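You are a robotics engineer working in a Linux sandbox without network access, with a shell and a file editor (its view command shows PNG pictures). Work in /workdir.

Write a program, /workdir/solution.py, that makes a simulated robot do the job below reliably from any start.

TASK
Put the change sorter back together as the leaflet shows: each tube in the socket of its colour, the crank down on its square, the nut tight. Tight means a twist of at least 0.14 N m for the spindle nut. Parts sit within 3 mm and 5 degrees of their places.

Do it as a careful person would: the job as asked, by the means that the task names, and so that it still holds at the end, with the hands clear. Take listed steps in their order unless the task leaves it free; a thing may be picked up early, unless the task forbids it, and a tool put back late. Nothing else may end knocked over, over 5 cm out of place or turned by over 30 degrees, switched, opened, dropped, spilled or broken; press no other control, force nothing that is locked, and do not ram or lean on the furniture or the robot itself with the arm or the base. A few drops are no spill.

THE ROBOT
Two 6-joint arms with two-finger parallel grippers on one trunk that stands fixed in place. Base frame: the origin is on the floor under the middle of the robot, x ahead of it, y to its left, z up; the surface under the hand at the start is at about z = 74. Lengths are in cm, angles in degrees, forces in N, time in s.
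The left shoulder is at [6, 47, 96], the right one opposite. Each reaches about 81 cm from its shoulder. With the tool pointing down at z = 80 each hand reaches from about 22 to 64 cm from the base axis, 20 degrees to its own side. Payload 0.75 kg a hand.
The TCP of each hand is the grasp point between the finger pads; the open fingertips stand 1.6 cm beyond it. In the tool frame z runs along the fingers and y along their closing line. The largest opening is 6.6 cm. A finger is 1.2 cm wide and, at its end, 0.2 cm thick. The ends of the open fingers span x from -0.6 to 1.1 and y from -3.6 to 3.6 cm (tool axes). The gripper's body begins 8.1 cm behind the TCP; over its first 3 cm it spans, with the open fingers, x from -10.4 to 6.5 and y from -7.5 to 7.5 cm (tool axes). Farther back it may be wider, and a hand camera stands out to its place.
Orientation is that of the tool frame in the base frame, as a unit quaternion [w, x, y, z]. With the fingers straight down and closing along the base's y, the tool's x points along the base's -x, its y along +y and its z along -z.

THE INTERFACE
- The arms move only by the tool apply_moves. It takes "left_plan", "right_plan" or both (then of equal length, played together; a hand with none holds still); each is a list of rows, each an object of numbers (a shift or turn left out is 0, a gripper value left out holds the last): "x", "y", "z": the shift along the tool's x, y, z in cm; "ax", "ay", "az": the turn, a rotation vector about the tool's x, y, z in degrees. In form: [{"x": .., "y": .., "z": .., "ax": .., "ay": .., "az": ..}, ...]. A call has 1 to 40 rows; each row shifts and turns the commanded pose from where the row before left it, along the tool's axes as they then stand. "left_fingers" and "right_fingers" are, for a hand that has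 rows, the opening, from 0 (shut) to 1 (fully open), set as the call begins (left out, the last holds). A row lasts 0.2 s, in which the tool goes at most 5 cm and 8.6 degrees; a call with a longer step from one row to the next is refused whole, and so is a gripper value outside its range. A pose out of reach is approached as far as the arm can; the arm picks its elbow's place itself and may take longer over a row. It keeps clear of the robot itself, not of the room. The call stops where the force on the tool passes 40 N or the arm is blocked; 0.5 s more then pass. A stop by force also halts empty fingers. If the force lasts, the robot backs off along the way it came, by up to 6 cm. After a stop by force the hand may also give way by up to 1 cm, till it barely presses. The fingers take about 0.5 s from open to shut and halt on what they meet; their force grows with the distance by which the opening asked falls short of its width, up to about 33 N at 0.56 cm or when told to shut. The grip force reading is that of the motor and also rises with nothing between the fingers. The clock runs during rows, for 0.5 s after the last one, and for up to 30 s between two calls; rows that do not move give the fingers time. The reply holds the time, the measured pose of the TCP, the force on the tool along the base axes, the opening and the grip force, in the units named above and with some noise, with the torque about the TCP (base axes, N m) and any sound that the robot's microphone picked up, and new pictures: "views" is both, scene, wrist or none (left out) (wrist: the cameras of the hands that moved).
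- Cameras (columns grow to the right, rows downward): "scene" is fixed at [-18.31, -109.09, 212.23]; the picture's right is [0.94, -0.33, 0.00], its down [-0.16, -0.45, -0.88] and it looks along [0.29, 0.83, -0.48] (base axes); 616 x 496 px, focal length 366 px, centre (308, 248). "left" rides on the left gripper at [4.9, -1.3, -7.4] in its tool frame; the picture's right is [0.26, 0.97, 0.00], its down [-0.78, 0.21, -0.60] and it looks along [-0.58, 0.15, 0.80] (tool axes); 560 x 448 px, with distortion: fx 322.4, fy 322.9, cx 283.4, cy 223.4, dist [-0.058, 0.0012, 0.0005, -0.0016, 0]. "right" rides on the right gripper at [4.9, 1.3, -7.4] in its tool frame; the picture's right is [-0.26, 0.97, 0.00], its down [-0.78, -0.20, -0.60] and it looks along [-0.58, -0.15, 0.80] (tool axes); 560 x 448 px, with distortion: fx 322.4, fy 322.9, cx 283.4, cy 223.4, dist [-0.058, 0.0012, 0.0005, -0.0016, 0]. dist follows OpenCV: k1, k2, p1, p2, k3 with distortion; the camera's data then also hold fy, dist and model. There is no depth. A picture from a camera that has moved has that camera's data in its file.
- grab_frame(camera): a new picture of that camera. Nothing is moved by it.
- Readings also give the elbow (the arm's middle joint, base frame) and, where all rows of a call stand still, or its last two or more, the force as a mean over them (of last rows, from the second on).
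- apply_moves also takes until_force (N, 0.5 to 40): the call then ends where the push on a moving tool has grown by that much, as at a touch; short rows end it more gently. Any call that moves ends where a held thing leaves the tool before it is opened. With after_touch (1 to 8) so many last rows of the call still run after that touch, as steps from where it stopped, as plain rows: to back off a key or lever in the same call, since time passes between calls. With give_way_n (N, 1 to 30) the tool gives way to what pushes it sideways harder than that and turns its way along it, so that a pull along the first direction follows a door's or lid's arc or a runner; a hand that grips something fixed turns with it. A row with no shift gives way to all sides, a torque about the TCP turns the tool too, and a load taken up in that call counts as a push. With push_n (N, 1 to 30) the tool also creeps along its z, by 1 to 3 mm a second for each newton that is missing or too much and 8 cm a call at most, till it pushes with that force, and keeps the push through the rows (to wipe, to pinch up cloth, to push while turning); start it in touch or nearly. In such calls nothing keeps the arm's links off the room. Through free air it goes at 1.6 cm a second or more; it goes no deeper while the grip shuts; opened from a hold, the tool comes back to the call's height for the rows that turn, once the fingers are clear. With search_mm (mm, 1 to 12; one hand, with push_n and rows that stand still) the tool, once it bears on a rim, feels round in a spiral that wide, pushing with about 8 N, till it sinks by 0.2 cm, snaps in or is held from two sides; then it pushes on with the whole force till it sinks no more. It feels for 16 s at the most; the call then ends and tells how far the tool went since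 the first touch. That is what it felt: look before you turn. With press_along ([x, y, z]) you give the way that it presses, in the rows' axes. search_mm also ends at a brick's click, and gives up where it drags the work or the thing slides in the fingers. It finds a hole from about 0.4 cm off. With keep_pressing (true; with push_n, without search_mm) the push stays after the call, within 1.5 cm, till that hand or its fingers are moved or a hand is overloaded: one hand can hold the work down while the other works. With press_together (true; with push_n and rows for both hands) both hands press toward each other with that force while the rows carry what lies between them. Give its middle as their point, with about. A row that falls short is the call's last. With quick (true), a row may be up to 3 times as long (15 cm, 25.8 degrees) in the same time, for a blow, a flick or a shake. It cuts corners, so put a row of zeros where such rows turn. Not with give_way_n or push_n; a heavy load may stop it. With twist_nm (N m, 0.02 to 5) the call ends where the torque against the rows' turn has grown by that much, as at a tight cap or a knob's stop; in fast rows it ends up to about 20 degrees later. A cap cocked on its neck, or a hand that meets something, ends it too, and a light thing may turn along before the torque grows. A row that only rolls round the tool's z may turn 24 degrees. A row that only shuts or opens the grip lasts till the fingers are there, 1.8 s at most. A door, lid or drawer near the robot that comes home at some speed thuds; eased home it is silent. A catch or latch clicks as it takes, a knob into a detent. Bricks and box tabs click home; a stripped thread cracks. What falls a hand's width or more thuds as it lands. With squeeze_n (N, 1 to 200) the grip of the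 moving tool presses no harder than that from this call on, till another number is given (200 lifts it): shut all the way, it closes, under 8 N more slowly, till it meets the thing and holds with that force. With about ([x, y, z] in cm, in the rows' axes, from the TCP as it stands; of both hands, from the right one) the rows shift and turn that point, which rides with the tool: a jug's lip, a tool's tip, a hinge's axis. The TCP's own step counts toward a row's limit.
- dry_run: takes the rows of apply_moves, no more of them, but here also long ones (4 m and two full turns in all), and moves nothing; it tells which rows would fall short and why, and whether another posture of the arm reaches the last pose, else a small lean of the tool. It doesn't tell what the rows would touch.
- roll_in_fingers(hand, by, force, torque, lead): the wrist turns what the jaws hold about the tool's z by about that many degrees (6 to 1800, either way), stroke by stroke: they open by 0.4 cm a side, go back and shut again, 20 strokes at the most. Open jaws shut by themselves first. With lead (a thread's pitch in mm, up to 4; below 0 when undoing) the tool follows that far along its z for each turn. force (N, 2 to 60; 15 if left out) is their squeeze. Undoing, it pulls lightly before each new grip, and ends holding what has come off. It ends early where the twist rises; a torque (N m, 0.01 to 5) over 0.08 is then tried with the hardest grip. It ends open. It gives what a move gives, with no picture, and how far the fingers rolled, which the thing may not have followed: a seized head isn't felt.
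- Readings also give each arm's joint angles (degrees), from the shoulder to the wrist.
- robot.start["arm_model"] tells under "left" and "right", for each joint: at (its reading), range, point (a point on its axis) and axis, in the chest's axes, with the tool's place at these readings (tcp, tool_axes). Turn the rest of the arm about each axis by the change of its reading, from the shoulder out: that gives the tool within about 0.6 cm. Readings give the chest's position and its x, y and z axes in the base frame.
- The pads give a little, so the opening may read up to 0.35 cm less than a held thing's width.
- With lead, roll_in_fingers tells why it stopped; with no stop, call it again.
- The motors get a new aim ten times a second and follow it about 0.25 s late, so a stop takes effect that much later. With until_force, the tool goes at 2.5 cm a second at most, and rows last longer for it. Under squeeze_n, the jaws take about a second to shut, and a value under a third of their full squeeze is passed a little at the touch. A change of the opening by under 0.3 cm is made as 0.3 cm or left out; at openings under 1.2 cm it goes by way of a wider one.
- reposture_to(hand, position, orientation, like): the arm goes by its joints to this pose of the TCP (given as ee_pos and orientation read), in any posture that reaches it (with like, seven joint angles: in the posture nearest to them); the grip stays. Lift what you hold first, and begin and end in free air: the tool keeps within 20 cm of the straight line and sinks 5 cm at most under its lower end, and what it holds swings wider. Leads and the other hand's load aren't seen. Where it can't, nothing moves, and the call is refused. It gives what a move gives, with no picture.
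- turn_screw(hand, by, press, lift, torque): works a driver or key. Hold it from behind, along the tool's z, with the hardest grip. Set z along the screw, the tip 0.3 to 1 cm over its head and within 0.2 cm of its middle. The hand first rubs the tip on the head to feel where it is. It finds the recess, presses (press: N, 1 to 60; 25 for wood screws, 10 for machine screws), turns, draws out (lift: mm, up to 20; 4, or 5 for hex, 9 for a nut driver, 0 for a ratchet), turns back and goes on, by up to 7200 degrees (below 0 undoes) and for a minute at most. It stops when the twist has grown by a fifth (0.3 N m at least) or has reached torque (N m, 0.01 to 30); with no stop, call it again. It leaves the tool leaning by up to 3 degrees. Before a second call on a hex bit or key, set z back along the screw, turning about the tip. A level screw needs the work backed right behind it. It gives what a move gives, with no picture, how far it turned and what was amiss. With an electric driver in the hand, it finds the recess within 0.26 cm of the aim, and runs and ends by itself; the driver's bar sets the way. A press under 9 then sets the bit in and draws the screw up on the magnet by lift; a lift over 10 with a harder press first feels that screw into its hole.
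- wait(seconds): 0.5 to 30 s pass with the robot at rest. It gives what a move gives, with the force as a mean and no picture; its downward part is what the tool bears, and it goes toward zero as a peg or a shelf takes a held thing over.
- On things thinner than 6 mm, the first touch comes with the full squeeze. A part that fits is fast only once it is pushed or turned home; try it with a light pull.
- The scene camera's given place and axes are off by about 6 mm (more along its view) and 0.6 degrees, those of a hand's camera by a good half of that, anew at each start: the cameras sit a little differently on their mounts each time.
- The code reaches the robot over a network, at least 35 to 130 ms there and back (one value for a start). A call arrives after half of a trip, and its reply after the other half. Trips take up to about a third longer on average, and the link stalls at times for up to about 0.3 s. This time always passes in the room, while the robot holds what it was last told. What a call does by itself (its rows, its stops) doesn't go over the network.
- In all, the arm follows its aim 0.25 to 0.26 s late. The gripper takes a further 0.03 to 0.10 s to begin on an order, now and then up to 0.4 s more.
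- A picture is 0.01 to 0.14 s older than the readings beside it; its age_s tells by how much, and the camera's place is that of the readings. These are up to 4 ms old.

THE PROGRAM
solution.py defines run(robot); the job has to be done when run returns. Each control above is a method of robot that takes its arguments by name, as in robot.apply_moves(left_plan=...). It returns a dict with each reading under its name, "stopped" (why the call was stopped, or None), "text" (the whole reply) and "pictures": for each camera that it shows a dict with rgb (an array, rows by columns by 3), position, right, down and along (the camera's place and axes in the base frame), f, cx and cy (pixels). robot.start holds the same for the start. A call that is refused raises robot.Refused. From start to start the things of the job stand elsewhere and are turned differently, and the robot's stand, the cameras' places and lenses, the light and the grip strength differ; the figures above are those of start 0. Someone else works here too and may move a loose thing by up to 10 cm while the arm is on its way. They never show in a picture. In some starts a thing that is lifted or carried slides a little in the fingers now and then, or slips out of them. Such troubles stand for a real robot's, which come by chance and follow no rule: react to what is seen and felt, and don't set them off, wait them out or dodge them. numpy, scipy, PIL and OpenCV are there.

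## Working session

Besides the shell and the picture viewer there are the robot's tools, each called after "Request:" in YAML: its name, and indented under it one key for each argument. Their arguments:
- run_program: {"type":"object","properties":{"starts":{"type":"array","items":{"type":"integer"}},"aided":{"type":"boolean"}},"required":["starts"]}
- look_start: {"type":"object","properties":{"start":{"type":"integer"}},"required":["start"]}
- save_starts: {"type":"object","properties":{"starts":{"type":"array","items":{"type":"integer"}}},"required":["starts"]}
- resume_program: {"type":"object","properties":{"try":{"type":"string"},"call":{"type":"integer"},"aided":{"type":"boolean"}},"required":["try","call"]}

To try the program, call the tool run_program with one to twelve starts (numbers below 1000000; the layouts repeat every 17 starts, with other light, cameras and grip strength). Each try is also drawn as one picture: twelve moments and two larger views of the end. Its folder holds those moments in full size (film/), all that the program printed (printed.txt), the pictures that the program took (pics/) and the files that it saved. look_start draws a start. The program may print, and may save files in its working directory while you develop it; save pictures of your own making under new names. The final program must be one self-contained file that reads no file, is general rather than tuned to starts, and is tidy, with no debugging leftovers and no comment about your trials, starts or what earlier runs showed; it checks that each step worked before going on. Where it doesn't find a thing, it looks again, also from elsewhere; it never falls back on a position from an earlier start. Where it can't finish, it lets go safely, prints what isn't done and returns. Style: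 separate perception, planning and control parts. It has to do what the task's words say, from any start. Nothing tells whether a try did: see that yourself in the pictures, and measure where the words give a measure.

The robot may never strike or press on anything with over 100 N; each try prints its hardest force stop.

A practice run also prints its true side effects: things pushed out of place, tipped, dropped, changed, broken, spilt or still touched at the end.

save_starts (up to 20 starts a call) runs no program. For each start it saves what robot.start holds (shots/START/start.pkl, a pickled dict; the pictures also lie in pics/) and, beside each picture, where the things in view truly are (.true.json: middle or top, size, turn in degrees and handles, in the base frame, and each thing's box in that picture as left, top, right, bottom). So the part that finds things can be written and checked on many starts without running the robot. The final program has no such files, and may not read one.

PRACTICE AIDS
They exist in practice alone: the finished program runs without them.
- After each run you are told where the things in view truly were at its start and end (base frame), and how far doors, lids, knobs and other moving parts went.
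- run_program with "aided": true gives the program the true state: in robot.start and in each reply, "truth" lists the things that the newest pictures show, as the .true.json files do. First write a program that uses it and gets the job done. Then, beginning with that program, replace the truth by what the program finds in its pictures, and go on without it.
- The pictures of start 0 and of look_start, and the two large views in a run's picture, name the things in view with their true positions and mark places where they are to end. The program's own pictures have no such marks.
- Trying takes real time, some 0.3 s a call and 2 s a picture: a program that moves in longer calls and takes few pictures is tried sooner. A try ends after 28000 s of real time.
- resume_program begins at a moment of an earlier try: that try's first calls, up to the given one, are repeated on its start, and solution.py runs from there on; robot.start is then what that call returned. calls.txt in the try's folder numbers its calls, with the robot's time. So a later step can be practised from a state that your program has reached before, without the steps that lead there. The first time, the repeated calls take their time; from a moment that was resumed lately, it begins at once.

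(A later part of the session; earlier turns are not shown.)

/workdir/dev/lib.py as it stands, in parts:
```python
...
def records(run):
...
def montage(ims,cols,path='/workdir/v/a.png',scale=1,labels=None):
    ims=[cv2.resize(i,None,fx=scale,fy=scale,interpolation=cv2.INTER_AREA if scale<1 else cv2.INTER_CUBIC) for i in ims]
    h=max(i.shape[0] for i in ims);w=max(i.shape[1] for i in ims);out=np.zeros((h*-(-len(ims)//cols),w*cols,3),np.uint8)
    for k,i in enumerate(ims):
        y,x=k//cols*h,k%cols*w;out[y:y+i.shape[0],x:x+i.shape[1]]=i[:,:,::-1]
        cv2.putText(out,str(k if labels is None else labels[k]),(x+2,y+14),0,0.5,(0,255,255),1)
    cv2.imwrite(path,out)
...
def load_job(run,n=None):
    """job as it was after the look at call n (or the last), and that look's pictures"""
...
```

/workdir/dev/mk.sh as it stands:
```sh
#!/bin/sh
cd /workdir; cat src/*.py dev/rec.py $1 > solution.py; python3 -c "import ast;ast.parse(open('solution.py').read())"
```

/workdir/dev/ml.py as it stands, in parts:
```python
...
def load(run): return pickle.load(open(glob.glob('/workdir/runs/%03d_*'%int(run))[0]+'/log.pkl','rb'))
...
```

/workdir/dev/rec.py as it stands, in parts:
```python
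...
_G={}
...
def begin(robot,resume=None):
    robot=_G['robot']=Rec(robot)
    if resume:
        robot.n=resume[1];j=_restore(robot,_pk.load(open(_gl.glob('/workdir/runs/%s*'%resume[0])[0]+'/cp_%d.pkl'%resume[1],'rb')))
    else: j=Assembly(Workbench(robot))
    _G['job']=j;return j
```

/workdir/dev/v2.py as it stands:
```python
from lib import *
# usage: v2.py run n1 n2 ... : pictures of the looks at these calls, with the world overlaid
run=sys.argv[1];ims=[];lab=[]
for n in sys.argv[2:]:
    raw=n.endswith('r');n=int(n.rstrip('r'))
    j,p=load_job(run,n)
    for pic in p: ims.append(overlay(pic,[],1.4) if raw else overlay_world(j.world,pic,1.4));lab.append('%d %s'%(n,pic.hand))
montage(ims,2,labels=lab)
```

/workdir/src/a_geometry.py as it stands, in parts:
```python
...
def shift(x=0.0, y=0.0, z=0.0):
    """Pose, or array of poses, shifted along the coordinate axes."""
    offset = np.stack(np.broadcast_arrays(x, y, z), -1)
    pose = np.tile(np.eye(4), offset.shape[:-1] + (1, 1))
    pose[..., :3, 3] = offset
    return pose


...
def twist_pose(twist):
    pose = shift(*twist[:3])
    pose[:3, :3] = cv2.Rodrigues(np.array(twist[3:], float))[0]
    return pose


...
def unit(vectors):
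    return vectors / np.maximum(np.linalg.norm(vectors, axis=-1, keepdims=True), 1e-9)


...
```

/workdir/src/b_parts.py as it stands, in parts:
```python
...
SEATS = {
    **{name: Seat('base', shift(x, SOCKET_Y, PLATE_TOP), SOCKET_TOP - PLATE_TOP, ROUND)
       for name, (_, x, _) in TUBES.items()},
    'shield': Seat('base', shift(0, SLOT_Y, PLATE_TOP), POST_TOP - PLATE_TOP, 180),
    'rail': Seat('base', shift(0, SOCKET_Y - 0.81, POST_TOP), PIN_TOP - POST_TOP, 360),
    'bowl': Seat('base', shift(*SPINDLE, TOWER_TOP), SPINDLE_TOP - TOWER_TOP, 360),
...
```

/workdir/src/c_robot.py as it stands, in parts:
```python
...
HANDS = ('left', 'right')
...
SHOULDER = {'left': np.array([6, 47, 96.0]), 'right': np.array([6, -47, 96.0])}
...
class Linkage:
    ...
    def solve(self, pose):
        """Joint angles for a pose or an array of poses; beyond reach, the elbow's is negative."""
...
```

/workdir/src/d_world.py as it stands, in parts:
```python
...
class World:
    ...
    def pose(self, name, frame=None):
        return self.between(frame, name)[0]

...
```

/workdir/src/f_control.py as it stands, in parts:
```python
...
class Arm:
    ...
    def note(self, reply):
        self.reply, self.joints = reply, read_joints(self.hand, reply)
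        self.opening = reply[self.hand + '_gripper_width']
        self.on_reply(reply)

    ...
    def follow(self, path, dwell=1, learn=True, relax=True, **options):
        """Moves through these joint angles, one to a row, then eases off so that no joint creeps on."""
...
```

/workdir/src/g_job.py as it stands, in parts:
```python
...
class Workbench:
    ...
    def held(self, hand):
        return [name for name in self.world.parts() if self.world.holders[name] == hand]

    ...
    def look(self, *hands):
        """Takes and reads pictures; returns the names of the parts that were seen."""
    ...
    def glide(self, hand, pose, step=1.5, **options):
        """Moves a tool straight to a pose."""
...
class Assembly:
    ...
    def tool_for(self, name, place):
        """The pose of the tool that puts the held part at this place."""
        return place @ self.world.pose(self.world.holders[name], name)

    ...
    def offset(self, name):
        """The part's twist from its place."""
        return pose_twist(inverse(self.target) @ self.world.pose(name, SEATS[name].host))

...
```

View /workdir/v/a.png

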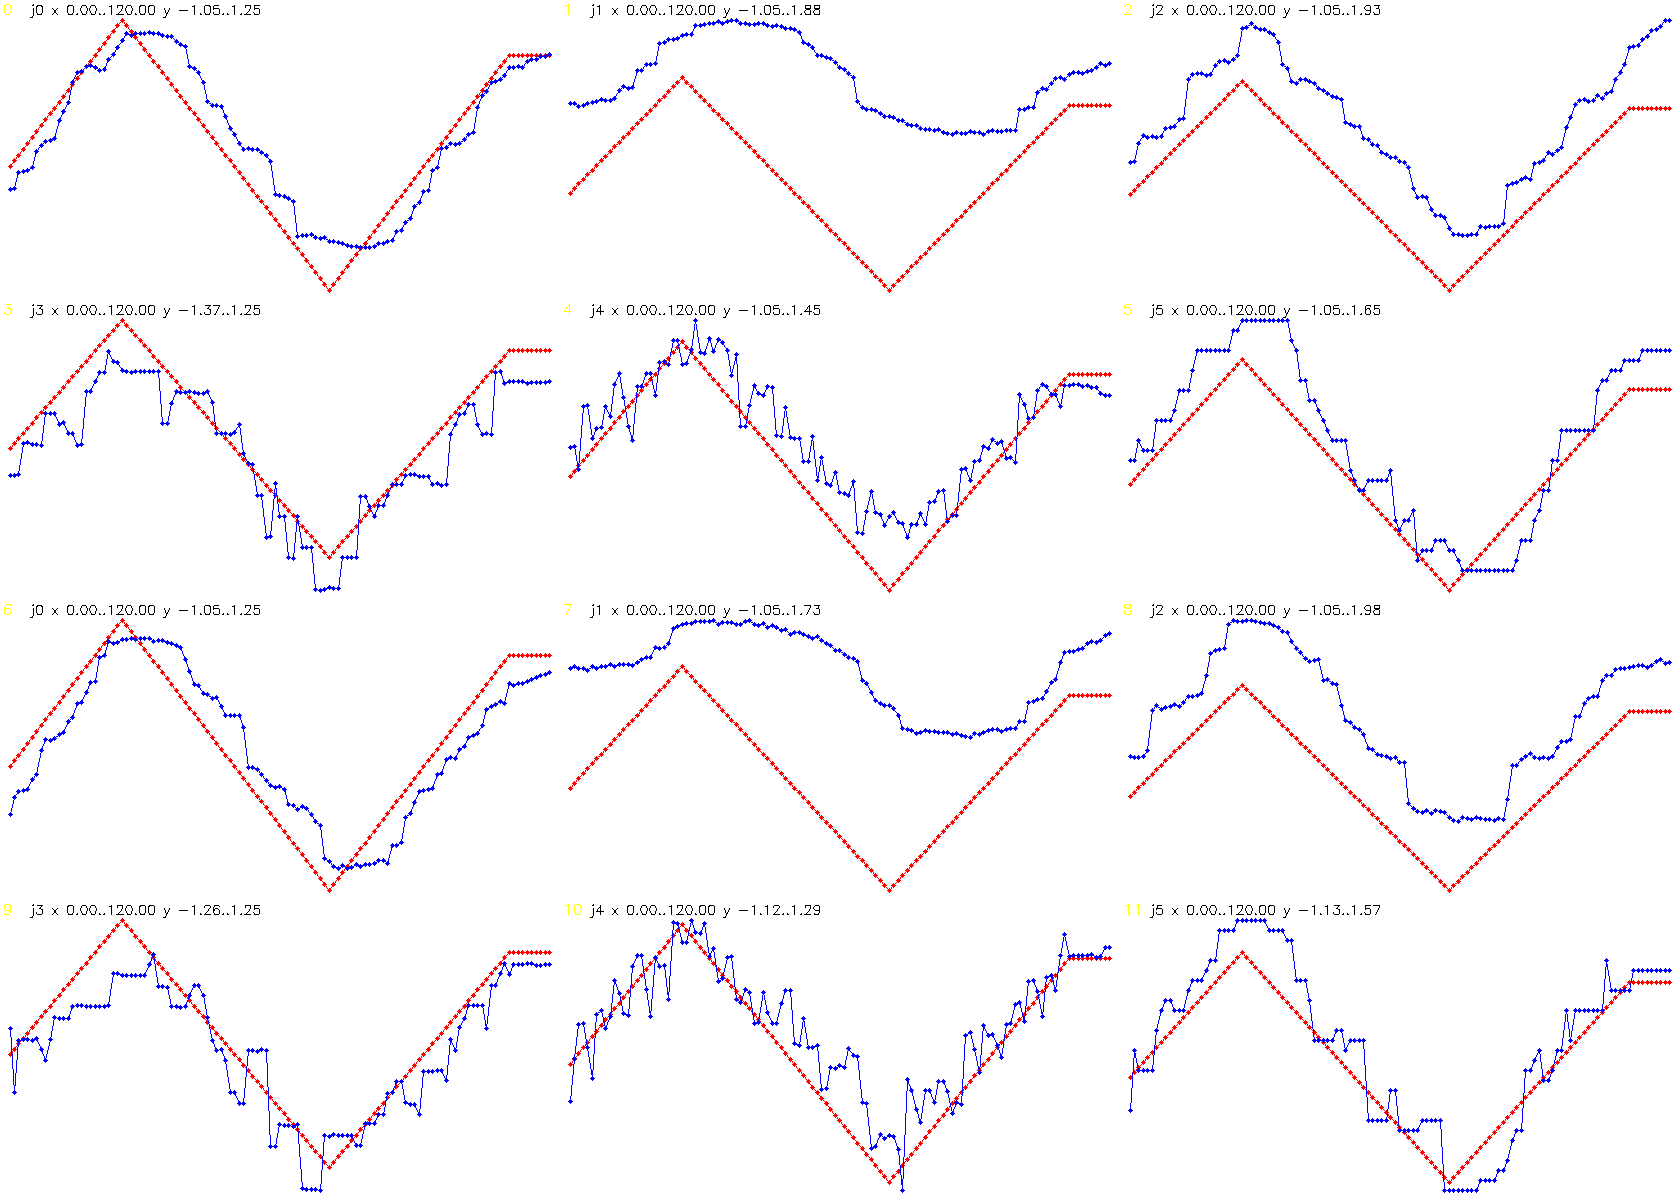

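```bash
cd /workdir && cat > dev/e12.py <<'E'
def run(robot):
    c=round(robot.start['clock']);cp={257:('018_start27',122),301:('018_start20',143),79:('018_start27',29),298:('018_start22',135)}
    key=min(cp,key=lambda k:abs(k-c));j=begin(robot,cp[key]);b=j.bench;w=j.world;rng=np.random.default_rng(key)
    name=(b.held('left')+b.held('right'))[0];hand=w.holders[name];seat=SEATS[name];arm=b.arms[hand];L=w.linkages[hand];R=_G['robot']
    def at(h,aside,tilt): return j.tool_for(name,w.pose(seat.host)@j.target@shift(*aside,h)@twist_pose(np.r_[0,0,0,np.radians(tilt)]))
    try:
        b.look(*HANDS)
        P=w.pose(seat.host)@j.target;out=unit(np.r_[P[:2,3]-SHOULDER[hand][:2],0]@P[:3,:3])[:2];tan=np.array([-out[1],out[0]])
        for k in range(72):
            mode=k%3;e=rng.normal(0,.11,2)
            if name=='shield':
                tilt=[np.zeros(3),np.array([0,2.,0]),np.array([4.,0,0])][mode];dip=[0,.29,0][mode]
                a=e+[(0,0),(-.15,0),(0,.1)][mode];z=e+[(0,0),(0,0),(0,-.1)][mode]-.25*out
            else:
                t=[0,6,-6][mode];tilt=np.r_[tan*t,0];dip=.06*(t!=0)
                a=e+out*[0,-.17,.17][mode];z=e+out*[-.25,-.15,-.45][mode]
            top=seat.travel+dip
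            b.glide(hand,at(top+.6,a,tilt),.5);b.look(*HANDS)
            b.glide(hand,at(top+.45,a,tilt),.5);o0=j.offset(name)
            path=L.solve(np.array([at(top+.25,a,tilt),at(top+.05,a,tilt),at(top-.15,a+(z-a)/3,tilt),at(top-.35,a+(z-a)*2/3,tilt),at(top-.6,z,tilt)]))
            arm.follow(path,learn=False);o1=j.offset(name);b.look(*HANDS);o2=j.offset(name)
            note('trial',mode,e,o0,o1,o2);R.note('trial',(mode,e,out,o0,o1,o2,seat.travel))
    except Trouble as e: note('TROUBLE',e)
    except Exception: note(_tb.format_exc())
E
dev/mk.sh dev/e12.py
```

```text
(no output)
```

Request:
resume_program:
  try: "018_start27"
  call: 122

```text
start 27: the program ran to its end; ended at 265 s after 6 calls; force stops 0; side effects: sorter penny is still touched; picture: runs/019_start27/film.png
truly, at the start (base frame, cm): change sorter base middle [50.5, -0.3, 83.5], turned -86.0 degrees; dime tube middle [35.7, 6.1, 77.7], turned 157.0 degrees; penny tube middle [40.9, -16.4, 77.7], turned 82.0 degrees; nickel tube middle [37.0, 10.9, 77.7], turned 72.0 degrees; quarter tube middle [35.5, 22.6, 77.7], turned 106.0 degrees; front shield middle [54.2, 21.3, 78.2], turned -84.0 degrees; coin rail middle [44.7, 22.3, 74.8], turned 84.0 degrees; hopper bowl middle [53.0, -21.0, 75.9], turned -76.0 degrees; pocket disc middle [56.4, -36.2, 76.7], turned -63.0 degrees; hand crank middle [39.8, -37.4, 75.6], turned 79.0 degrees; spindle nut middle [33.4, -12.3, 74.7], turned -180.0 degrees; shield stand middle [54.4, 21.3, 75.1], turned -84.0 degrees; leaflet middle [76.1, -20.3, 87.3], turned -85.0 degrees
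truly, at the end (base frame, cm): change sorter base middle [50.5, -0.3, 83.5], turned -86.0 degrees; dime tube middle [44.9, 4.9, 79.7], turned 136.0 degrees; penny tube middle [45.1, 1.2, 80.3], turned 115.0 degrees; nickel tube middle [45.4, -2.4, 79.7], turned 17.0 degrees; quarter tube middle [45.7, -6.2, 79.7], turned -10.0 degrees; front shield middle [54.2, 21.3, 78.2], turned -84.0 degrees; coin rail middle [44.7, 22.3, 74.8], turned 84.0 degrees; hopper bowl middle [53.0, -21.0, 75.9], turned -76.0 degrees; pocket disc middle [56.4, -36.2, 76.7], turned -63.0 degrees; hand crank middle [39.8, -37.4, 75.6], turned 79.0 degrees; shield stand middle [54.4, 21.3, 75.1], turned -84.0 degrees; leaflet middle [76.1, -20.3, 87.3], turned -85.0 degrees
```

Request:
resume_program:
  try: "018_start20"
  call: 143

```text
start 20: the program ran to its end; ended at 868 s after 361 calls; force stops 0; side effects: sorter shield is still touched; picture: runs/020_start20/film.png
truly, at the start (base frame, cm): change sorter base middle [52.5, 6.2, 83.5], turned -96.0 degrees; dime tube middle [39.3, 18.9, 77.7], turned 33.0 degrees; penny tube middle [34.3, 28.5, 77.7], turned 148.0 degrees; nickel tube middle [29.4, 38.4, 77.7], turned -18.0 degrees; quarter tube middle [32.7, 4.0, 77.7], turned -27.0 degrees; front shield middle [58.9, 29.8, 78.2], turned -99.0 degrees; coin rail middle [47.0, 34.2, 74.8], turned 89.0 degrees; hopper bowl middle [49.1, -18.2, 75.9], turned -143.0 degrees; pocket disc middle [55.4, -35.3, 76.7], turned 17.0 degrees; hand crank middle [30.8, 16.1, 75.6], turned 111.0 degrees; spindle nut middle [35.9, -22.6, 74.7], turned -17.0 degrees; shield stand middle [59.0, 29.7, 75.1], turned -99.0 degrees
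truly, at the end (base frame, cm): change sorter base middle [52.5, 6.2, 83.5], turned -96.0 degrees; dime tube middle [47.8, 12.4, 79.7], turned 115.0 degrees; penny tube middle [47.5, 8.7, 79.7], turned 52.0 degrees; nickel tube middle [47.0, 5.0, 79.7], turned -162.0 degrees; quarter tube middle [46.7, 1.1, 79.7], turned -1.0 degrees; front shield middle [44.3, 7.1, 87.3], turned -96.0 degrees; coin rail middle [47.0, 34.2, 74.8], turned 89.0 degrees; hopper bowl middle [49.1, -18.2, 75.9], turned -143.0 degrees; pocket disc middle [55.4, -35.3, 76.7], turned 17.0 degrees; hand crank middle [30.8, 16.1, 75.6], turned 111.0 degrees; spindle nut middle [35.9, -22.6, 74.7], turned -17.0 degrees; shield stand middle [59.0, 29.7, 75.1], turned -100.0 degrees; leaflet middle [76.1, -11.4, 87.3], turned -94.0 degrees
```

```bash
cd /workdir; cat runs/019_start27/log.txt; cut -c1-170 runs/020_start20/log.txt
```

```text
128  265 trial 0 [ 0.04 -0.12] [0.01 -0.14 1.77 | -0.1 0.1 -0.2] [-0.07 -0.16 0.56 | 0.2 -0.3 -0.1] [-0.11 -0.08 0.61 | 0.7 -0.5 -0.1]
128  265 TROUBLE the right hand cannot reach far enough
149  309 trial 0 [ 0.04 -0.18] [0.16 -0.19 8.37 | 0.0 -0.2 0.1] [0.10 -0.21 7.81 | 0.5 -0.4 -0.2] [0.13 -0.19 7.82 | 0.4 -0.2 -0.3]
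154  317 trial 1 [-0.2  -0.11] [-0.28 -0.11 8.46 | -0.0 2.1 -0.1] [-0.23 -0.09 7.96 | 0.4 1.6 0.1] [-0.23 -0.11 7.97 | 0.4 1.5 -0.0]
159  325 trial 2 [-0.01 -0.19] [-0.22 -0.17 8.08 | 3.7 0.5 0.1] [-0.10 -0.14 7.80 | 4.7 -0.3 0.1] [-0.08 -0.17 7.78 | 4.6 -0.4 0.2]
164  333 trial 0 [ 0.06 -0.05] [0.05 -0.12 8.17 | -0.1 -0.1 -0.1] [-0.07 0.04 7.79 | 0.6 -0.2 0.2] [-0.07 0.06 7.81 | 0.6 -0.2 0.3]
169  341 trial 1 [-0.01 -0.09] [-0.09 -0.08 8.50 | 0.1 2.0 -0.2] [-0.04 -0.16 7.79 | 0.1 1.7 -0.0] [-0.03 -0.19 7.78 | 0.1 1.7 -0.1]
174  348 trial 2 [-0.04 -0.03] [0.06 0.21 8.15 | 4.2 0.0 -0.2] [-0.09 -0.13 7.82 | 4.5 -0.5 0.1] [-0.10 -0.12 7.83 | 4.5 -0.5 0.2]
179  356 trial 0 [-0.39  0.09] [-0.49 0.02 8.23 | -0.0 0.2 -0.1] [-0.41 0.18 7.84 | 0.7 -0.5 0.1] [-0.41 0.16 7.84 | 0.8 -0.4 0.2]
184  364 trial 1 [ 0.01 -0.07] [-0.14 -0.06 8.53 | -0.0 2.0 -0.1] [-0.19 -0.18 7.64 | -0.0 1.9 0.2] [-0.13 -0.10 7.66 | 0.2 1.8 0.1]
189  372 trial 2 [0.18 0.04] [0.19 0.10 8.22 | 4.0 0.0 -0.2] [0.15 0.11 7.91 | 4.8 -0.4 0.0] [0.17 0.13 7.91 | 4.8 -0.4 0.1]
194  380 trial 0 [ 0.1  -0.08] [0.03 -0.15 8.23 | 0.0 -0.0 -0.1] [0.07 0.04 7.81 | 0.7 -0.4 0.2] [0.10 0.05 7.81 | 0.7 -0.2 0.3]
199  388 trial 1 [0.08 0.  ] [-0.22 -0.16 8.33 | -0.3 2.2 0.0] [-0.10 0.08 7.67 | 0.3 1.9 0.3] [-0.06 0.08 7.67 | 0.4 1.8 0.1]
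204  395 trial 2 [-0.06  0.05] [-0.19 -0.04 8.22 | 3.8 0.3 -0.0] [-0.09 0.08 7.93 | 4.8 -0.5 0.3] [-0.03 0.11 7.94 | 4.9 -0.6 0.2]
209  403 trial 0 [-0.01 -0.23] [0.08 -0.12 8.41 | 0.3 -0.2 0.1] [0.02 -0.16 7.86 | 0.8 -0.5 -0.0] [0.05 -0.14 7.86 | 0.8 -0.4 0.1]
214  411 trial 1 [-0.01  0.01] [-0.20 -0.15 8.34 | -0.2 2.1 -0.1] [-0.14 -0.03 7.68 | 0.2 1.9 0.0] [-0.06 0.05 7.68 | 0.4 1.7 -0.1]
219  419 trial 2 [0.13 0.12] [0.16 0.05 8.19 | 3.8 -0.0 -0.1] [0.05 0.13 7.93 | 4.7 -0.4 -0.1] [0.08 0.14 7.92 | 4.7 -0.4 0.0]
224  427 trial 0 [-0.16  0.05] [-0.08 0.13 8.20 | 0.1 -0.0 0.1] [-0.09 -0.02 7.87 | 0.7 -0.7 -0.1] [-0.08 -0.00 7.88 | 0.6 -0.7 0.0]
229  435 trial 1 [-0.25 -0.07] [-0.31 -0.13 8.59 | -0.1 1.8 -0.1] [-0.36 -0.02 7.63 | 0.2 1.9 0.2] [-0.35 -0.01 7.66 | 0.4 1.8 -0.1]
234  442 trial 2 [0.09 0.01] [0.14 0.17 8.36 | 4.1 -0.1 -0.0] [-0.07 -0.06 7.89 | 4.8 -0.4 0.1] [-0.04 -0.37 7.82 | 2.6 -2.0 0.2]
239  450 trial 0 [-0.19  0.11] [-0.28 0.06 8.30 | -0.1 -0.2 0.1] [-0.27 0.27 7.76 | 0.8 -0.3 0.1] [-0.23 0.30 7.76 | 0.9 -0.4 0.2]
244  458 trial 1 [-0.01 -0.02] [-0.21 -0.08 8.38 | -0.0 2.2 -0.2] [-0.08 -0.16 7.62 | 0.0 1.7 0.1] [0.00 -0.11 7.64 | 0.1 1.5 0.1]
249  466 trial 2 [0.05 0.1 ] [0.09 0.34 8.19 | 4.3 -0.1 -0.2] [-0.07 -0.01 7.75 | 4.4 -0.2 0.1] [-0.07 -0.01 7.77 | 4.4 -0.3 0.0]
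254  474 trial 0 [-0.02  0.06] [-0.17 0.03 8.21 | -0.0 0.2 0.1] [-0.03 -0.03 7.81 | 0.3 -0.4 -0.2] [0.03 -0.01 7.82 | 0.3 -0.4 -0.1]
259  482 trial 1 [-0.08 -0.01] [-0.14 -0.05 8.44 | -0.0 2.1 0.1] [-0.22 -0.07 7.90 | 0.3 1.6 0.3] [-0.21 -0.07 7.89 | 0.3 1.5 0.3]
264  490 trial 2 [0.01 0.03] [0.01 0.18 8.16 | 4.1 -0.0 -0.0] [-0.06 -0.03 7.73 | 4.6 -0.2 -0.1] [-0.04 -0.02 7.71 | 4.6 -0.3 -0.0]
269  498 trial 0 [ 0.03 -0.09] [0.13 0.05 8.20 | 0.1 -0.2 -0.0] [-0.15 -0.08 7.76 | 0.7 -0.2 -0.2] [-0.20 -0.22 7.76 | 0.4 -0.1 -0.2]
274  505 trial 1 [0.12 0.05] [-0.13 0.01 8.45 | -0.1 2.2 0.2] [-0.06 0.02 7.60 | 0.2 2.0 -0.0] [0.28 0.33 7.41 | 3.1 -0.0 -0.8]
279  513 trial 2 [-0.12 -0.11] [-0.04 0.14 8.20 | 4.1 -0.2 0.1] [-0.24 -0.43 7.38 | 4.1 0.1 -0.2] [-0.23 -0.42 7.38 | 4.1 0.1 -0.1]
284  521 trial 0 [ 0.06 -0.01] [0.14 0.09 8.19 | 0.1 -0.2 -0.1] [-0.04 -0.02 7.43 | 0.3 -0.2 0.1] [-0.04 -0.03 7.40 | 0.3 -0.2 0.1]
289  529 trial 1 [0.13 0.15] [0.05 0.15 8.52 | 0.1 1.9 0.0] [-0.07 0.07 7.66 | 0.2 1.9 0.2] [-0.09 0.05 7.63 | 0.2 1.8 0.2]
294  537 trial 2 [-0.01 -0.15] [0.03 -0.11 8.27 | 3.8 0.0 0.1] [-0.08 -0.35 7.28 | 4.4 -0.3 0.1] [-0.13 -0.40 7.24 | 4.3 -0.3 0.2]
299  545 trial 0 [0.05 0.05] [-0.04 0.08 8.19 | 0.1 -0.1 0.3] [-0.04 0.07 7.27 | 0.3 -0.1 0.1] [-0.03 0.05 7.24 | 0.2 -0.2 0.1]
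304  553 trial 1 [ 0.07 -0.1 ] [-0.18 -0.07 8.61 | 0.0 2.1 0.1] [-0.05 -0.35 7.52 | 0.0 2.1 -0.1] [-0.05 -0.34 7.51 | -0.0 2.0 -0.1]
309  561 trial 2 [-0.04  0.12] [0.01 0.20 8.26 | 4.1 0.1 0.1] [-0.18 -0.19 7.21 | 3.9 -0.1 -0.0] [-0.17 -0.17 7.19 | 3.9 -0.2 0.1]
314  569 trial 0 [0.11 0.18] [0.02 0.11 8.17 | -0.1 0.1 -0.1] [0.02 0.10 7.25 | 0.1 -0.1 0.0] [0.03 0.11 7.21 | 0.1 -0.1 0.1]
319  577 trial 1 [-0.21 -0.12] [-0.52 -0.36 8.29 | -0.4 2.4 0.1] [-0.47 -0.31 7.35 | -0.0 2.1 -0.0] [-0.45 -0.27 7.36 | 0.1 2.0 -0.1]
324  584 trial 2 [-0.03 -0.23] [-0.05 -0.02 8.33 | 4.1 0.1 0.3] [-0.13 -0.46 7.15 | 4.1 -0.1 0.1] [-0.24 -0.54 7.11 | 4.0 0.1 0.2]
329  592 trial 0 [-0.06 -0.01] [-0.22 -0.21 7.97 | -0.3 0.3 -0.1] [-0.24 -0.22 7.18 | -0.0 0.0 0.0] [-0.23 -0.20 7.18 | 0.1 -0.0 0.1]
334  600 trial 1 [-0.08 -0.09] [-0.21 0.10 8.61 | 0.3 2.0 0.1] [-0.06 -0.14 7.36 | 0.1 1.7 -0.1] [-0.06 -0.13 7.36 | 0.1 1.7 -0.0]
339  608 trial 2 [-0.    0.09] [-0.03 0.15 8.29 | 4.0 0.0 0.0] [-0.10 -0.10 7.38 | 4.2 -0.2 -0.0] [-0.09 -0.10 7.36 | 4.3 -0.2 -0.0]
344  616 trial 0 [ 0.05 -0.07] [-0.04 -0.19 7.94 | -0.3 0.2 -0.2] [0.07 0.02 7.21 | 0.3 -0.2 -0.0] [0.09 0.68 7.99 | 5.1 0.6 -0.5]
349  624 trial 1 [ 0.07 -0.08] [0.03 -0.15 8.49 | -0.0 1.9 -0.1] [-0.06 -0.01 7.53 | 0.6 1.7 0.3] [-0.05 -0.00 7.54 | 0.6 1.6 0.3]
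354  632 trial 2 [-0.02 -0.08] [0.07 0.06 8.21 | 4.2 -0.2 0.0] [-0.06 -0.04 7.77 | 4.7 -0.4 -0.1] [-0.10 -0.04 7.75 | 4.8 -0.3 -0.1]
359  640 trial 0 [0.04 0.02] [0.11 -0.04 8.24 | 0.0 -0.1 0.0] [-0.05 0.00 7.82 | 0.7 -0.3 -0.1] [-0.07 -0.01 7.82 | 0.5 -0.3 -0.0]
364  648 trial 1 [-0.2  -0.12] [-0.31 -0.23 8.57 | -0.0 1.9 -0.1] [-0.51 -0.07 7.85 | 0.6 2.0 0.2] [-0.49 -0.16 7.86 | 0.5 1.9 0.1]
369  656 trial 2 [-0.09 -0.14] [0.08 -0.04 8.14 | 4.1 -0.2 -0.1] [-0.25 -0.30 7.84 | 4.4 -0.3 -0.2] [-0.23 -0.28 7.84 | 4.4 -0.4 -0.1]
374  663 trial 0 [0.09 0.09] [-0.10 0.08 7.95 | -0.2 0.4 -0.0] [0.05 0.04 7.34 | 0.1 -0.3 -0.2] [0.06 0.06 7.29 | 0.2 -0.3 -0.1]
379  672 trial 1 [-0.01  0.2 ] [-0.04 0.38 8.80 | 0.2 1.7 -0.2] [-0.36 -0.01 7.48 | -0.1 2.1 0.1] [-0.36 0.00 7.51 | -0.1 2.1 0.1]
384  680 trial 2 [ 0.02 -0.04] [0.01 0.06 8.16 | 4.0 0.1 0.1] [-0.02 -0.09 7.75 | 4.6 -0.4 -0.0] [-0.04 -0.05 7.74 | 4.9 -0.4 -0.2]
389  688 trial 0 [0.19 0.04] [0.22 0.02 8.17 | -0.1 0.0 -0.2] [0.04 -0.15 7.84 | 0.5 -0.4 0.0] [0.05 -0.15 7.85 | 0.3 -0.5 0.2]
394  696 trial 1 [ 0.12 -0.02] [-0.00 0.01 8.34 | 0.1 2.1 -0.1] [-0.15 -0.24 8.02 | 0.1 1.8 0.1] [-0.12 -0.26 8.02 | 0.1 1.7 0.1]
399  704 trial 2 [-0.12 -0.02] [-0.29 0.05 8.10 | 3.9 0.3 0.1] [-0.24 -0.07 7.83 | 4.5 -0.3 0.1] [-0.26 -0.07 7.80 | 4.4 -0.2 0.2]
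404  712 trial 0 [-0.02 -0.13] [0.09 -0.19 8.16 | -0.1 0.0 -0.2] [-0.03 -0.17 7.86 | 0.6 -0.4 0.2] [-0.02 -0.16 7.85 | 0.6 -0.5 0.3]
409  719 trial 1 [ 0.12 -0.34] [-0.07 -0.41 8.50 | -0.1 2.0 -0.0] [-0.00 -0.30 7.78 | 0.2 1.8 0.2] [0.08 -0.32 7.87 | 0.2 0.8 0.2]
414  727 trial 2 [0.01 0.04] [-0.02 0.13 8.15 | 4.0 0.1 0.0] [-0.09 0.04 7.39 | 4.3 -0.2 0.1] [-0.06 0.05 7.34 | 4.5 -0.3 -0.0]
419  735 trial 0 [-0.02  0.04] [-0.11 -0.06 8.18 | -0.3 0.0 -0.2] [-0.02 0.04 7.68 | 0.8 -0.5 -0.4] [-0.02 0.03 7.67 | 0.7 -0.5 -0.3]
424  743 trial 1 [ 0.16 -0.01] [-0.05 -0.07 8.38 | -0.2 2.0 0.1] [-0.03 0.03 7.51 | 0.3 1.9 0.2] [-0.03 0.07 7.50 | 0.3 1.9 0.2]
429  750 trial 2 [-0.09 -0.03] [0.02 0.00 8.26 | 3.7 -0.1 0.2] [-0.18 -0.10 7.76 | 4.7 -0.1 0.1] [-0.16 -0.10 7.78 | 4.9 -0.1 -0.1]
434  758 trial 0 [0.23 0.17] [0.21 0.12 8.20 | -0.1 0.2 0.1] [-0.08 0.01 7.23 | 0.0 0.2 -0.1] [-0.07 0.00 7.25 | -0.0 0.1 0.1]
439  767 trial 1 [-0.18  0.06] [-0.39 0.01 8.51 | -0.2 2.1 -0.3] [-0.40 0.06 7.50 | 0.3 2.0 0.2] [-0.40 0.07 7.51 | 0.3 2.0 0.2]
444  774 trial 2 [-0.04  0.26] [-0.16 0.32 8.14 | 3.9 0.1 -0.0] [-0.19 0.26 7.82 | 4.7 -0.1 0.1] [-0.18 0.23 7.77 | 4.4 0.0 0.2]
449  782 trial 0 [ 0.15 -0.21] [0.24 -0.28 8.07 | -0.1 0.1 -0.0] [0.12 -0.26 7.84 | 0.5 -0.4 0.3] [0.11 -0.24 7.84 | 0.5 -0.4 0.4]
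454  790 trial 1 [ 0.14 -0.13] [-0.01 -0.23 8.42 | -0.1 2.0 0.0] [-0.01 -0.18 7.94 | 0.4 1.7 0.2] [-0.00 -0.19 7.96 | 0.5 1.3 0.2]
459  798 trial 2 [-0.05 -0.14] [-0.10 -0.04 8.29 | 4.0 0.0 0.0] [-0.22 -0.21 7.79 | 4.4 0.0 -0.0] [-0.24 -0.19 7.78 | 4.4 0.0 0.2]
464  806 trial 0 [-0.    0.01] [0.00 0.07 8.22 | 0.1 -0.1 -0.1] [-0.10 -0.06 7.35 | 0.3 -0.2 0.1] [-0.08 -0.02 7.36 | 0.6 -0.3 0.1]
469  814 trial 1 [-0.11 -0.05] [-0.22 -0.05 8.76 | 0.0 2.0 0.1] [-0.31 -0.12 7.50 | 0.0 2.1 0.4] [-0.25 -0.06 7.52 | 0.1 2.0 0.6]
474  821 trial 2 [-0.1   0.22] [-0.00 0.44 8.18 | 4.2 -0.1 -0.1] [-0.22 0.19 7.83 | 4.7 -0.4 0.1] [-0.23 0.14 7.77 | 4.3 -0.0 0.3]
479  829 trial 0 [ 0.13 -0.09] [0.06 -0.29 8.06 | -0.3 0.3 -0.1] [0.09 -0.18 7.85 | 0.6 -0.4 0.2] [0.08 -0.14 7.84 | 0.8 -0.4 0.1]
484  837 trial 1 [-0.08  0.01] [-0.22 0.02 8.41 | 0.1 1.9 -0.1] [-0.19 0.01 7.53 | 0.4 1.9 0.3] [-0.20 0.04 7.52 | 0.5 1.9 0.3]
489  844 trial 2 [-0.14  0.11] [-0.17 0.12 8.19 | 3.9 0.1 -0.2] [-0.31 0.09 7.78 | 4.7 -0.1 0.3] [-0.32 0.09 7.78 | 4.4 0.0 0.5]
494  852 trial 0 [-0.11  0.05] [-0.21 -0.05 7.95 | -0.4 0.3 -0.1] [-0.24 -0.01 7.81 | 0.5 -0.3 0.0] [-0.23 0.02 7.82 | 0.6 -0.3 0.0]
499  860 trial 1 [-0.03  0.13] [-0.20 0.01 8.57 | -0.2 2.1 0.2] [-0.21 0.08 7.57 | 0.3 1.9 -0.0] [-0.19 0.12 7.56 | 0.4 1.8 -0.1]
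504  868 trial 2 [0.11 0.01] [0.07 0.11 8.19 | 4.0 0.1 0.1] [-0.03 -0.06 7.51 | 4.6 -0.3 -0.0] [-0.04 -0.02 7.53 | 4.8 -0.3 -0.0]
```

```bash
cd /workdir/dev && grep -E "^(254|269|274|279|304|344) " ../runs/020_start20/looks.txt | cut -c1-250; python3 v2.py 020_start20 254 274 304r
```

```text
254 l:base 0.17/0.59/0.71 l:stan 0.38/0.71/0.98 l:dime 0.85/0.69/0.94 l:penn 0.67/0.78/1.00 l:rail 0.23/0.69/0.60 l:shie 0.31/0.76/1.00 l:cran 1.00/0.67/1.00 r:base 0.66/0.61/0.74 r:quar 0.66/0.81/0.69 r:dime 0.65/0.76/0.65 r:nick 0.83/0.68/0.86 r:pe
269 l:base 0.18/0.56/0.84 l:stan 0.42/0.70/0.98 l:dime 0.84/0.75/0.96 l:penn 0.57/0.81/1.00 l:rail 0.24/0.67/0.60 l:shie 0.32/0.76/1.00 l:cran 1.00/0.66/1.00 r:base 0.66/0.60/0.74 r:quar 0.66/0.83/0.72 r:dime 0.65/0.75/0.61 r:nick 0.83/0.66/0.82 r:pe
274 l:base 0.20/0.54/0.63 l:stan 0.44/0.70/0.96 l:dime 0.83/0.73/0.97 l:penn 0.60/0.84/1.00 l:rail 0.20/0.66/0.60 l:shie 0.32/0.74/0.98 l:cran 1.00/0.65/1.00 r:base 0.66/0.61/0.74 r:quar 0.66/0.82/0.66 r:dime 0.65/0.75/0.64 r:nick 0.83/0.68/0.87 r:pe
279 l:base 0.20/0.55/0.82 l:stan 0.48/0.69/0.97 l:dime 0.83/0.72/0.94 l:penn 0.48/0.85/1.00 l:rail 0.28/0.70/0.60 l:shie 0.29/0.63/1.00 l:cran 1.00/0.67/1.00 r:base 0.66/0.61/0.72 r:quar 0.66/0.82/0.74 r:dime 0.65/0.74/0.58 r:nick 0.83/0.65/0.81 r:pe
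304 l:base 0.22/0.61/0.81 l:stan 0.51/0.68/0.98 l:dime 0.81/0.77/0.95 l:penn 0.43/0.85/1.00 l:rail 0.22/0.62/0.60 l:shie 0.30/0.65/1.00 l:cran 1.00/0.66/1.00 r:base 0.66/0.60/0.73 r:quar 0.66/0.82/0.80 r:dime 0.65/0.75/0.67 r:nick 0.83/0.67/0.79 r:pe
344 l:base 0.21/0.57/0.75 l:stan 0.46/0.69/0.95 l:dime 0.83/0.76/0.98 l:penn 0.52/0.84/1.00 l:rail 0.23/0.63/0.60 l:shie 0.30/0.72/1.00 l:cran 1.00/0.65/1.00 r:base 0.66/0.60/0.74 r:quar 0.66/0.82/0.77 r:dime 0.65/0.76/0.64 r:nick 0.83/0.70/0.88 r:pe
```

View /workdir/v/a.png

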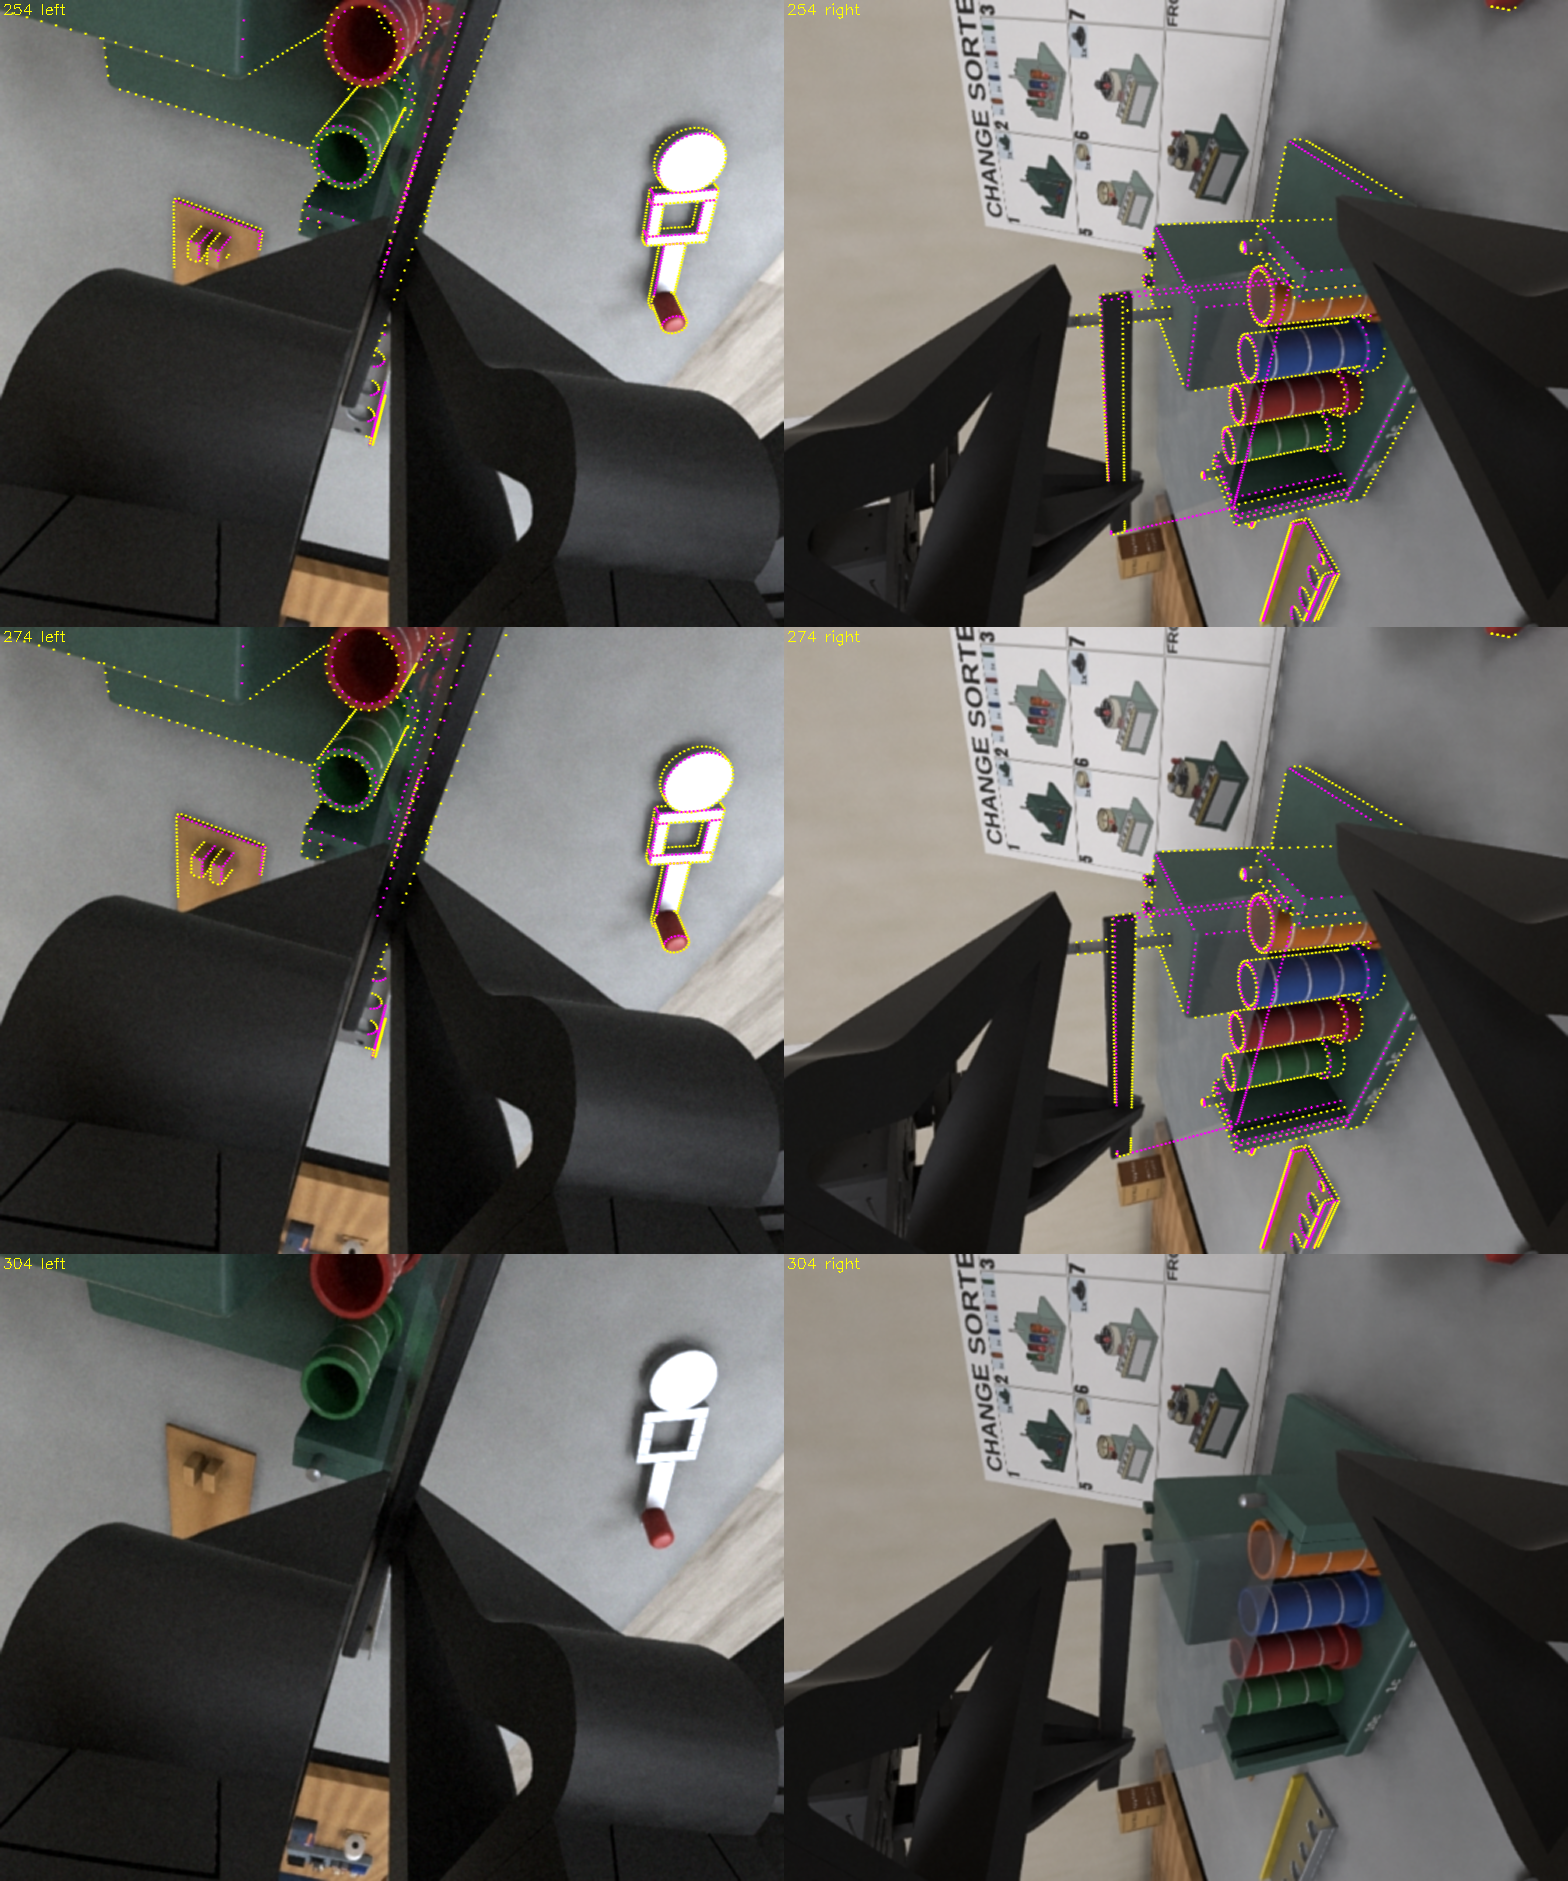

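```bash
cd /workdir && python3 - <<'E'
import json,glob,collections,numpy as np
S=collections.defaultdict(list)
for f in glob.glob('shots/*/pics/000_*.true.json'):
    for t in json.load(open(f))['things']: S[t['name']].append(t)
for n,L in S.items():
    print(n,{k:v for k,v in L[0].items() if k not in('name','box')}, np.mean([t['foot_top_z'] for t in L],0))
E
```

```text
change sorter base {'centre': [52.5, 6.2, 83.5], 'size': [19.0, 18.0, 19.0], 'yaw': -96.0, 'tilt': 0, 'foot_top_z': [74.0, 93.0]} [74. 93.]
dime tube {'centre': [39.3, 18.9, 77.7], 'size': [2.3, 2.3, 7.5], 'yaw': 33.0, 'tilt': 0, 'foot_top_z': [74.0, 81.5]} [74.  81.5]
penny tube {'centre': [34.3, 28.5, 77.7], 'size': [2.4, 2.4, 7.5], 'yaw': 148.0, 'tilt': 0, 'foot_top_z': [74.0, 81.5]} [74.  81.5]
nickel tube {'centre': [29.4, 38.4, 77.7], 'size': [2.6, 2.6, 7.5], 'yaw': -18.0, 'tilt': 0, 'foot_top_z': [74.0, 81.5]} [74.  81.5]
quarter tube {'centre': [32.7, 4.0, 77.7], 'size': [2.9, 2.9, 7.5], 'yaw': -27.0, 'tilt': 0, 'foot_top_z': [74.0, 81.5]} [74.  81.5]
front shield {'centre': [58.9, 29.8, 78.2], 'size': [16.4, 0.4, 7.6], 'yaw': -99.0, 'tilt': 2, 'foot_top_z': [74.4, 82.0]} [74.4 82. ]
coin rail {'centre': [47.0, 34.2, 74.8], 'size': [18.2, 5.1, 1.6], 'yaw': 89.0, 'tilt': 0, 'foot_top_z': [74.0, 75.6]} [74.  75.6]
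hopper bowl {'centre': [49.1, -18.2, 75.9], 'size': [10.5, 14.0, 3.8], 'yaw': -143.0, 'tilt': 0, 'foot_top_z': [74.0, 77.8]} [74.  77.8]
pocket disc {'centre': [55.4, -35.3, 76.7], 'size': [9.2, 9.2, 5.4], 'yaw': 17.0, 'tilt': 0, 'foot_top_z': [74.0, 79.4]} [74.  79.4]
hand crank {'centre': [30.8, 16.1, 75.6], 'size': [11.1, 3.2, 3.2], 'yaw': 111.0, 'tilt': 0, 'foot_top_z': [74.0, 77.2]} [74.  77.2]
spindle nut {'centre': [35.9, -22.6, 74.7], 'size': [2.8, 2.8, 1.4], 'yaw': -17.0, 'tilt': 0, 'foot_top_z': [74.0, 75.4]} [74.  75.4]
shield stand {'centre': [46.4, 19.0, 75.1], 'size': [15.0, 6.0, 2.2], 'yaw': -110.0, 'tilt': 0, 'foot_top_z': [74.0, 76.2]} [74.  76.2]
leaflet {'centre': [77.1, -4.8, 87.3], 'size': [42.0, 19.3, 26.5], 'yaw': -94.0, 'tilt': 0, 'foot_top_z': [74.0, 100.5]} [ 74.  100.5]
```

```bash
cd /workdir/dev && cat > v3.py <<'E'
from lib import *
# usage: v3.py run call hand x0 y0 x1 y1 scale [gamma] ... crops of raw pictures
a=sys.argv[1:];ims=[]
while a:
    run,n,h,x0,y0,x1,y1,s=a[:8];a=a[8:]
    R=[x for x in records(run) if x[0] not in('note',)];off=0
    j,p=load_job(run,int(n));pic=[q for q in p if q.hand[0]==h][0]
    im=(np.clip(pic.image*.6,0,1)**.6*255).astype(np.uint8)[int(y0):int(y1),int(x0):int(x1)];ims.append(cv2.resize(im,None,fx=float(s),fy=float(s),interpolation=cv2.INTER_CUBIC))
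montage(ims,len(ims))
E
python3 v3.py 020_start20 304 r 210 180 400 400 4 018_start22 143 r 170 70 370 240 4
```

```text
(no output)
```

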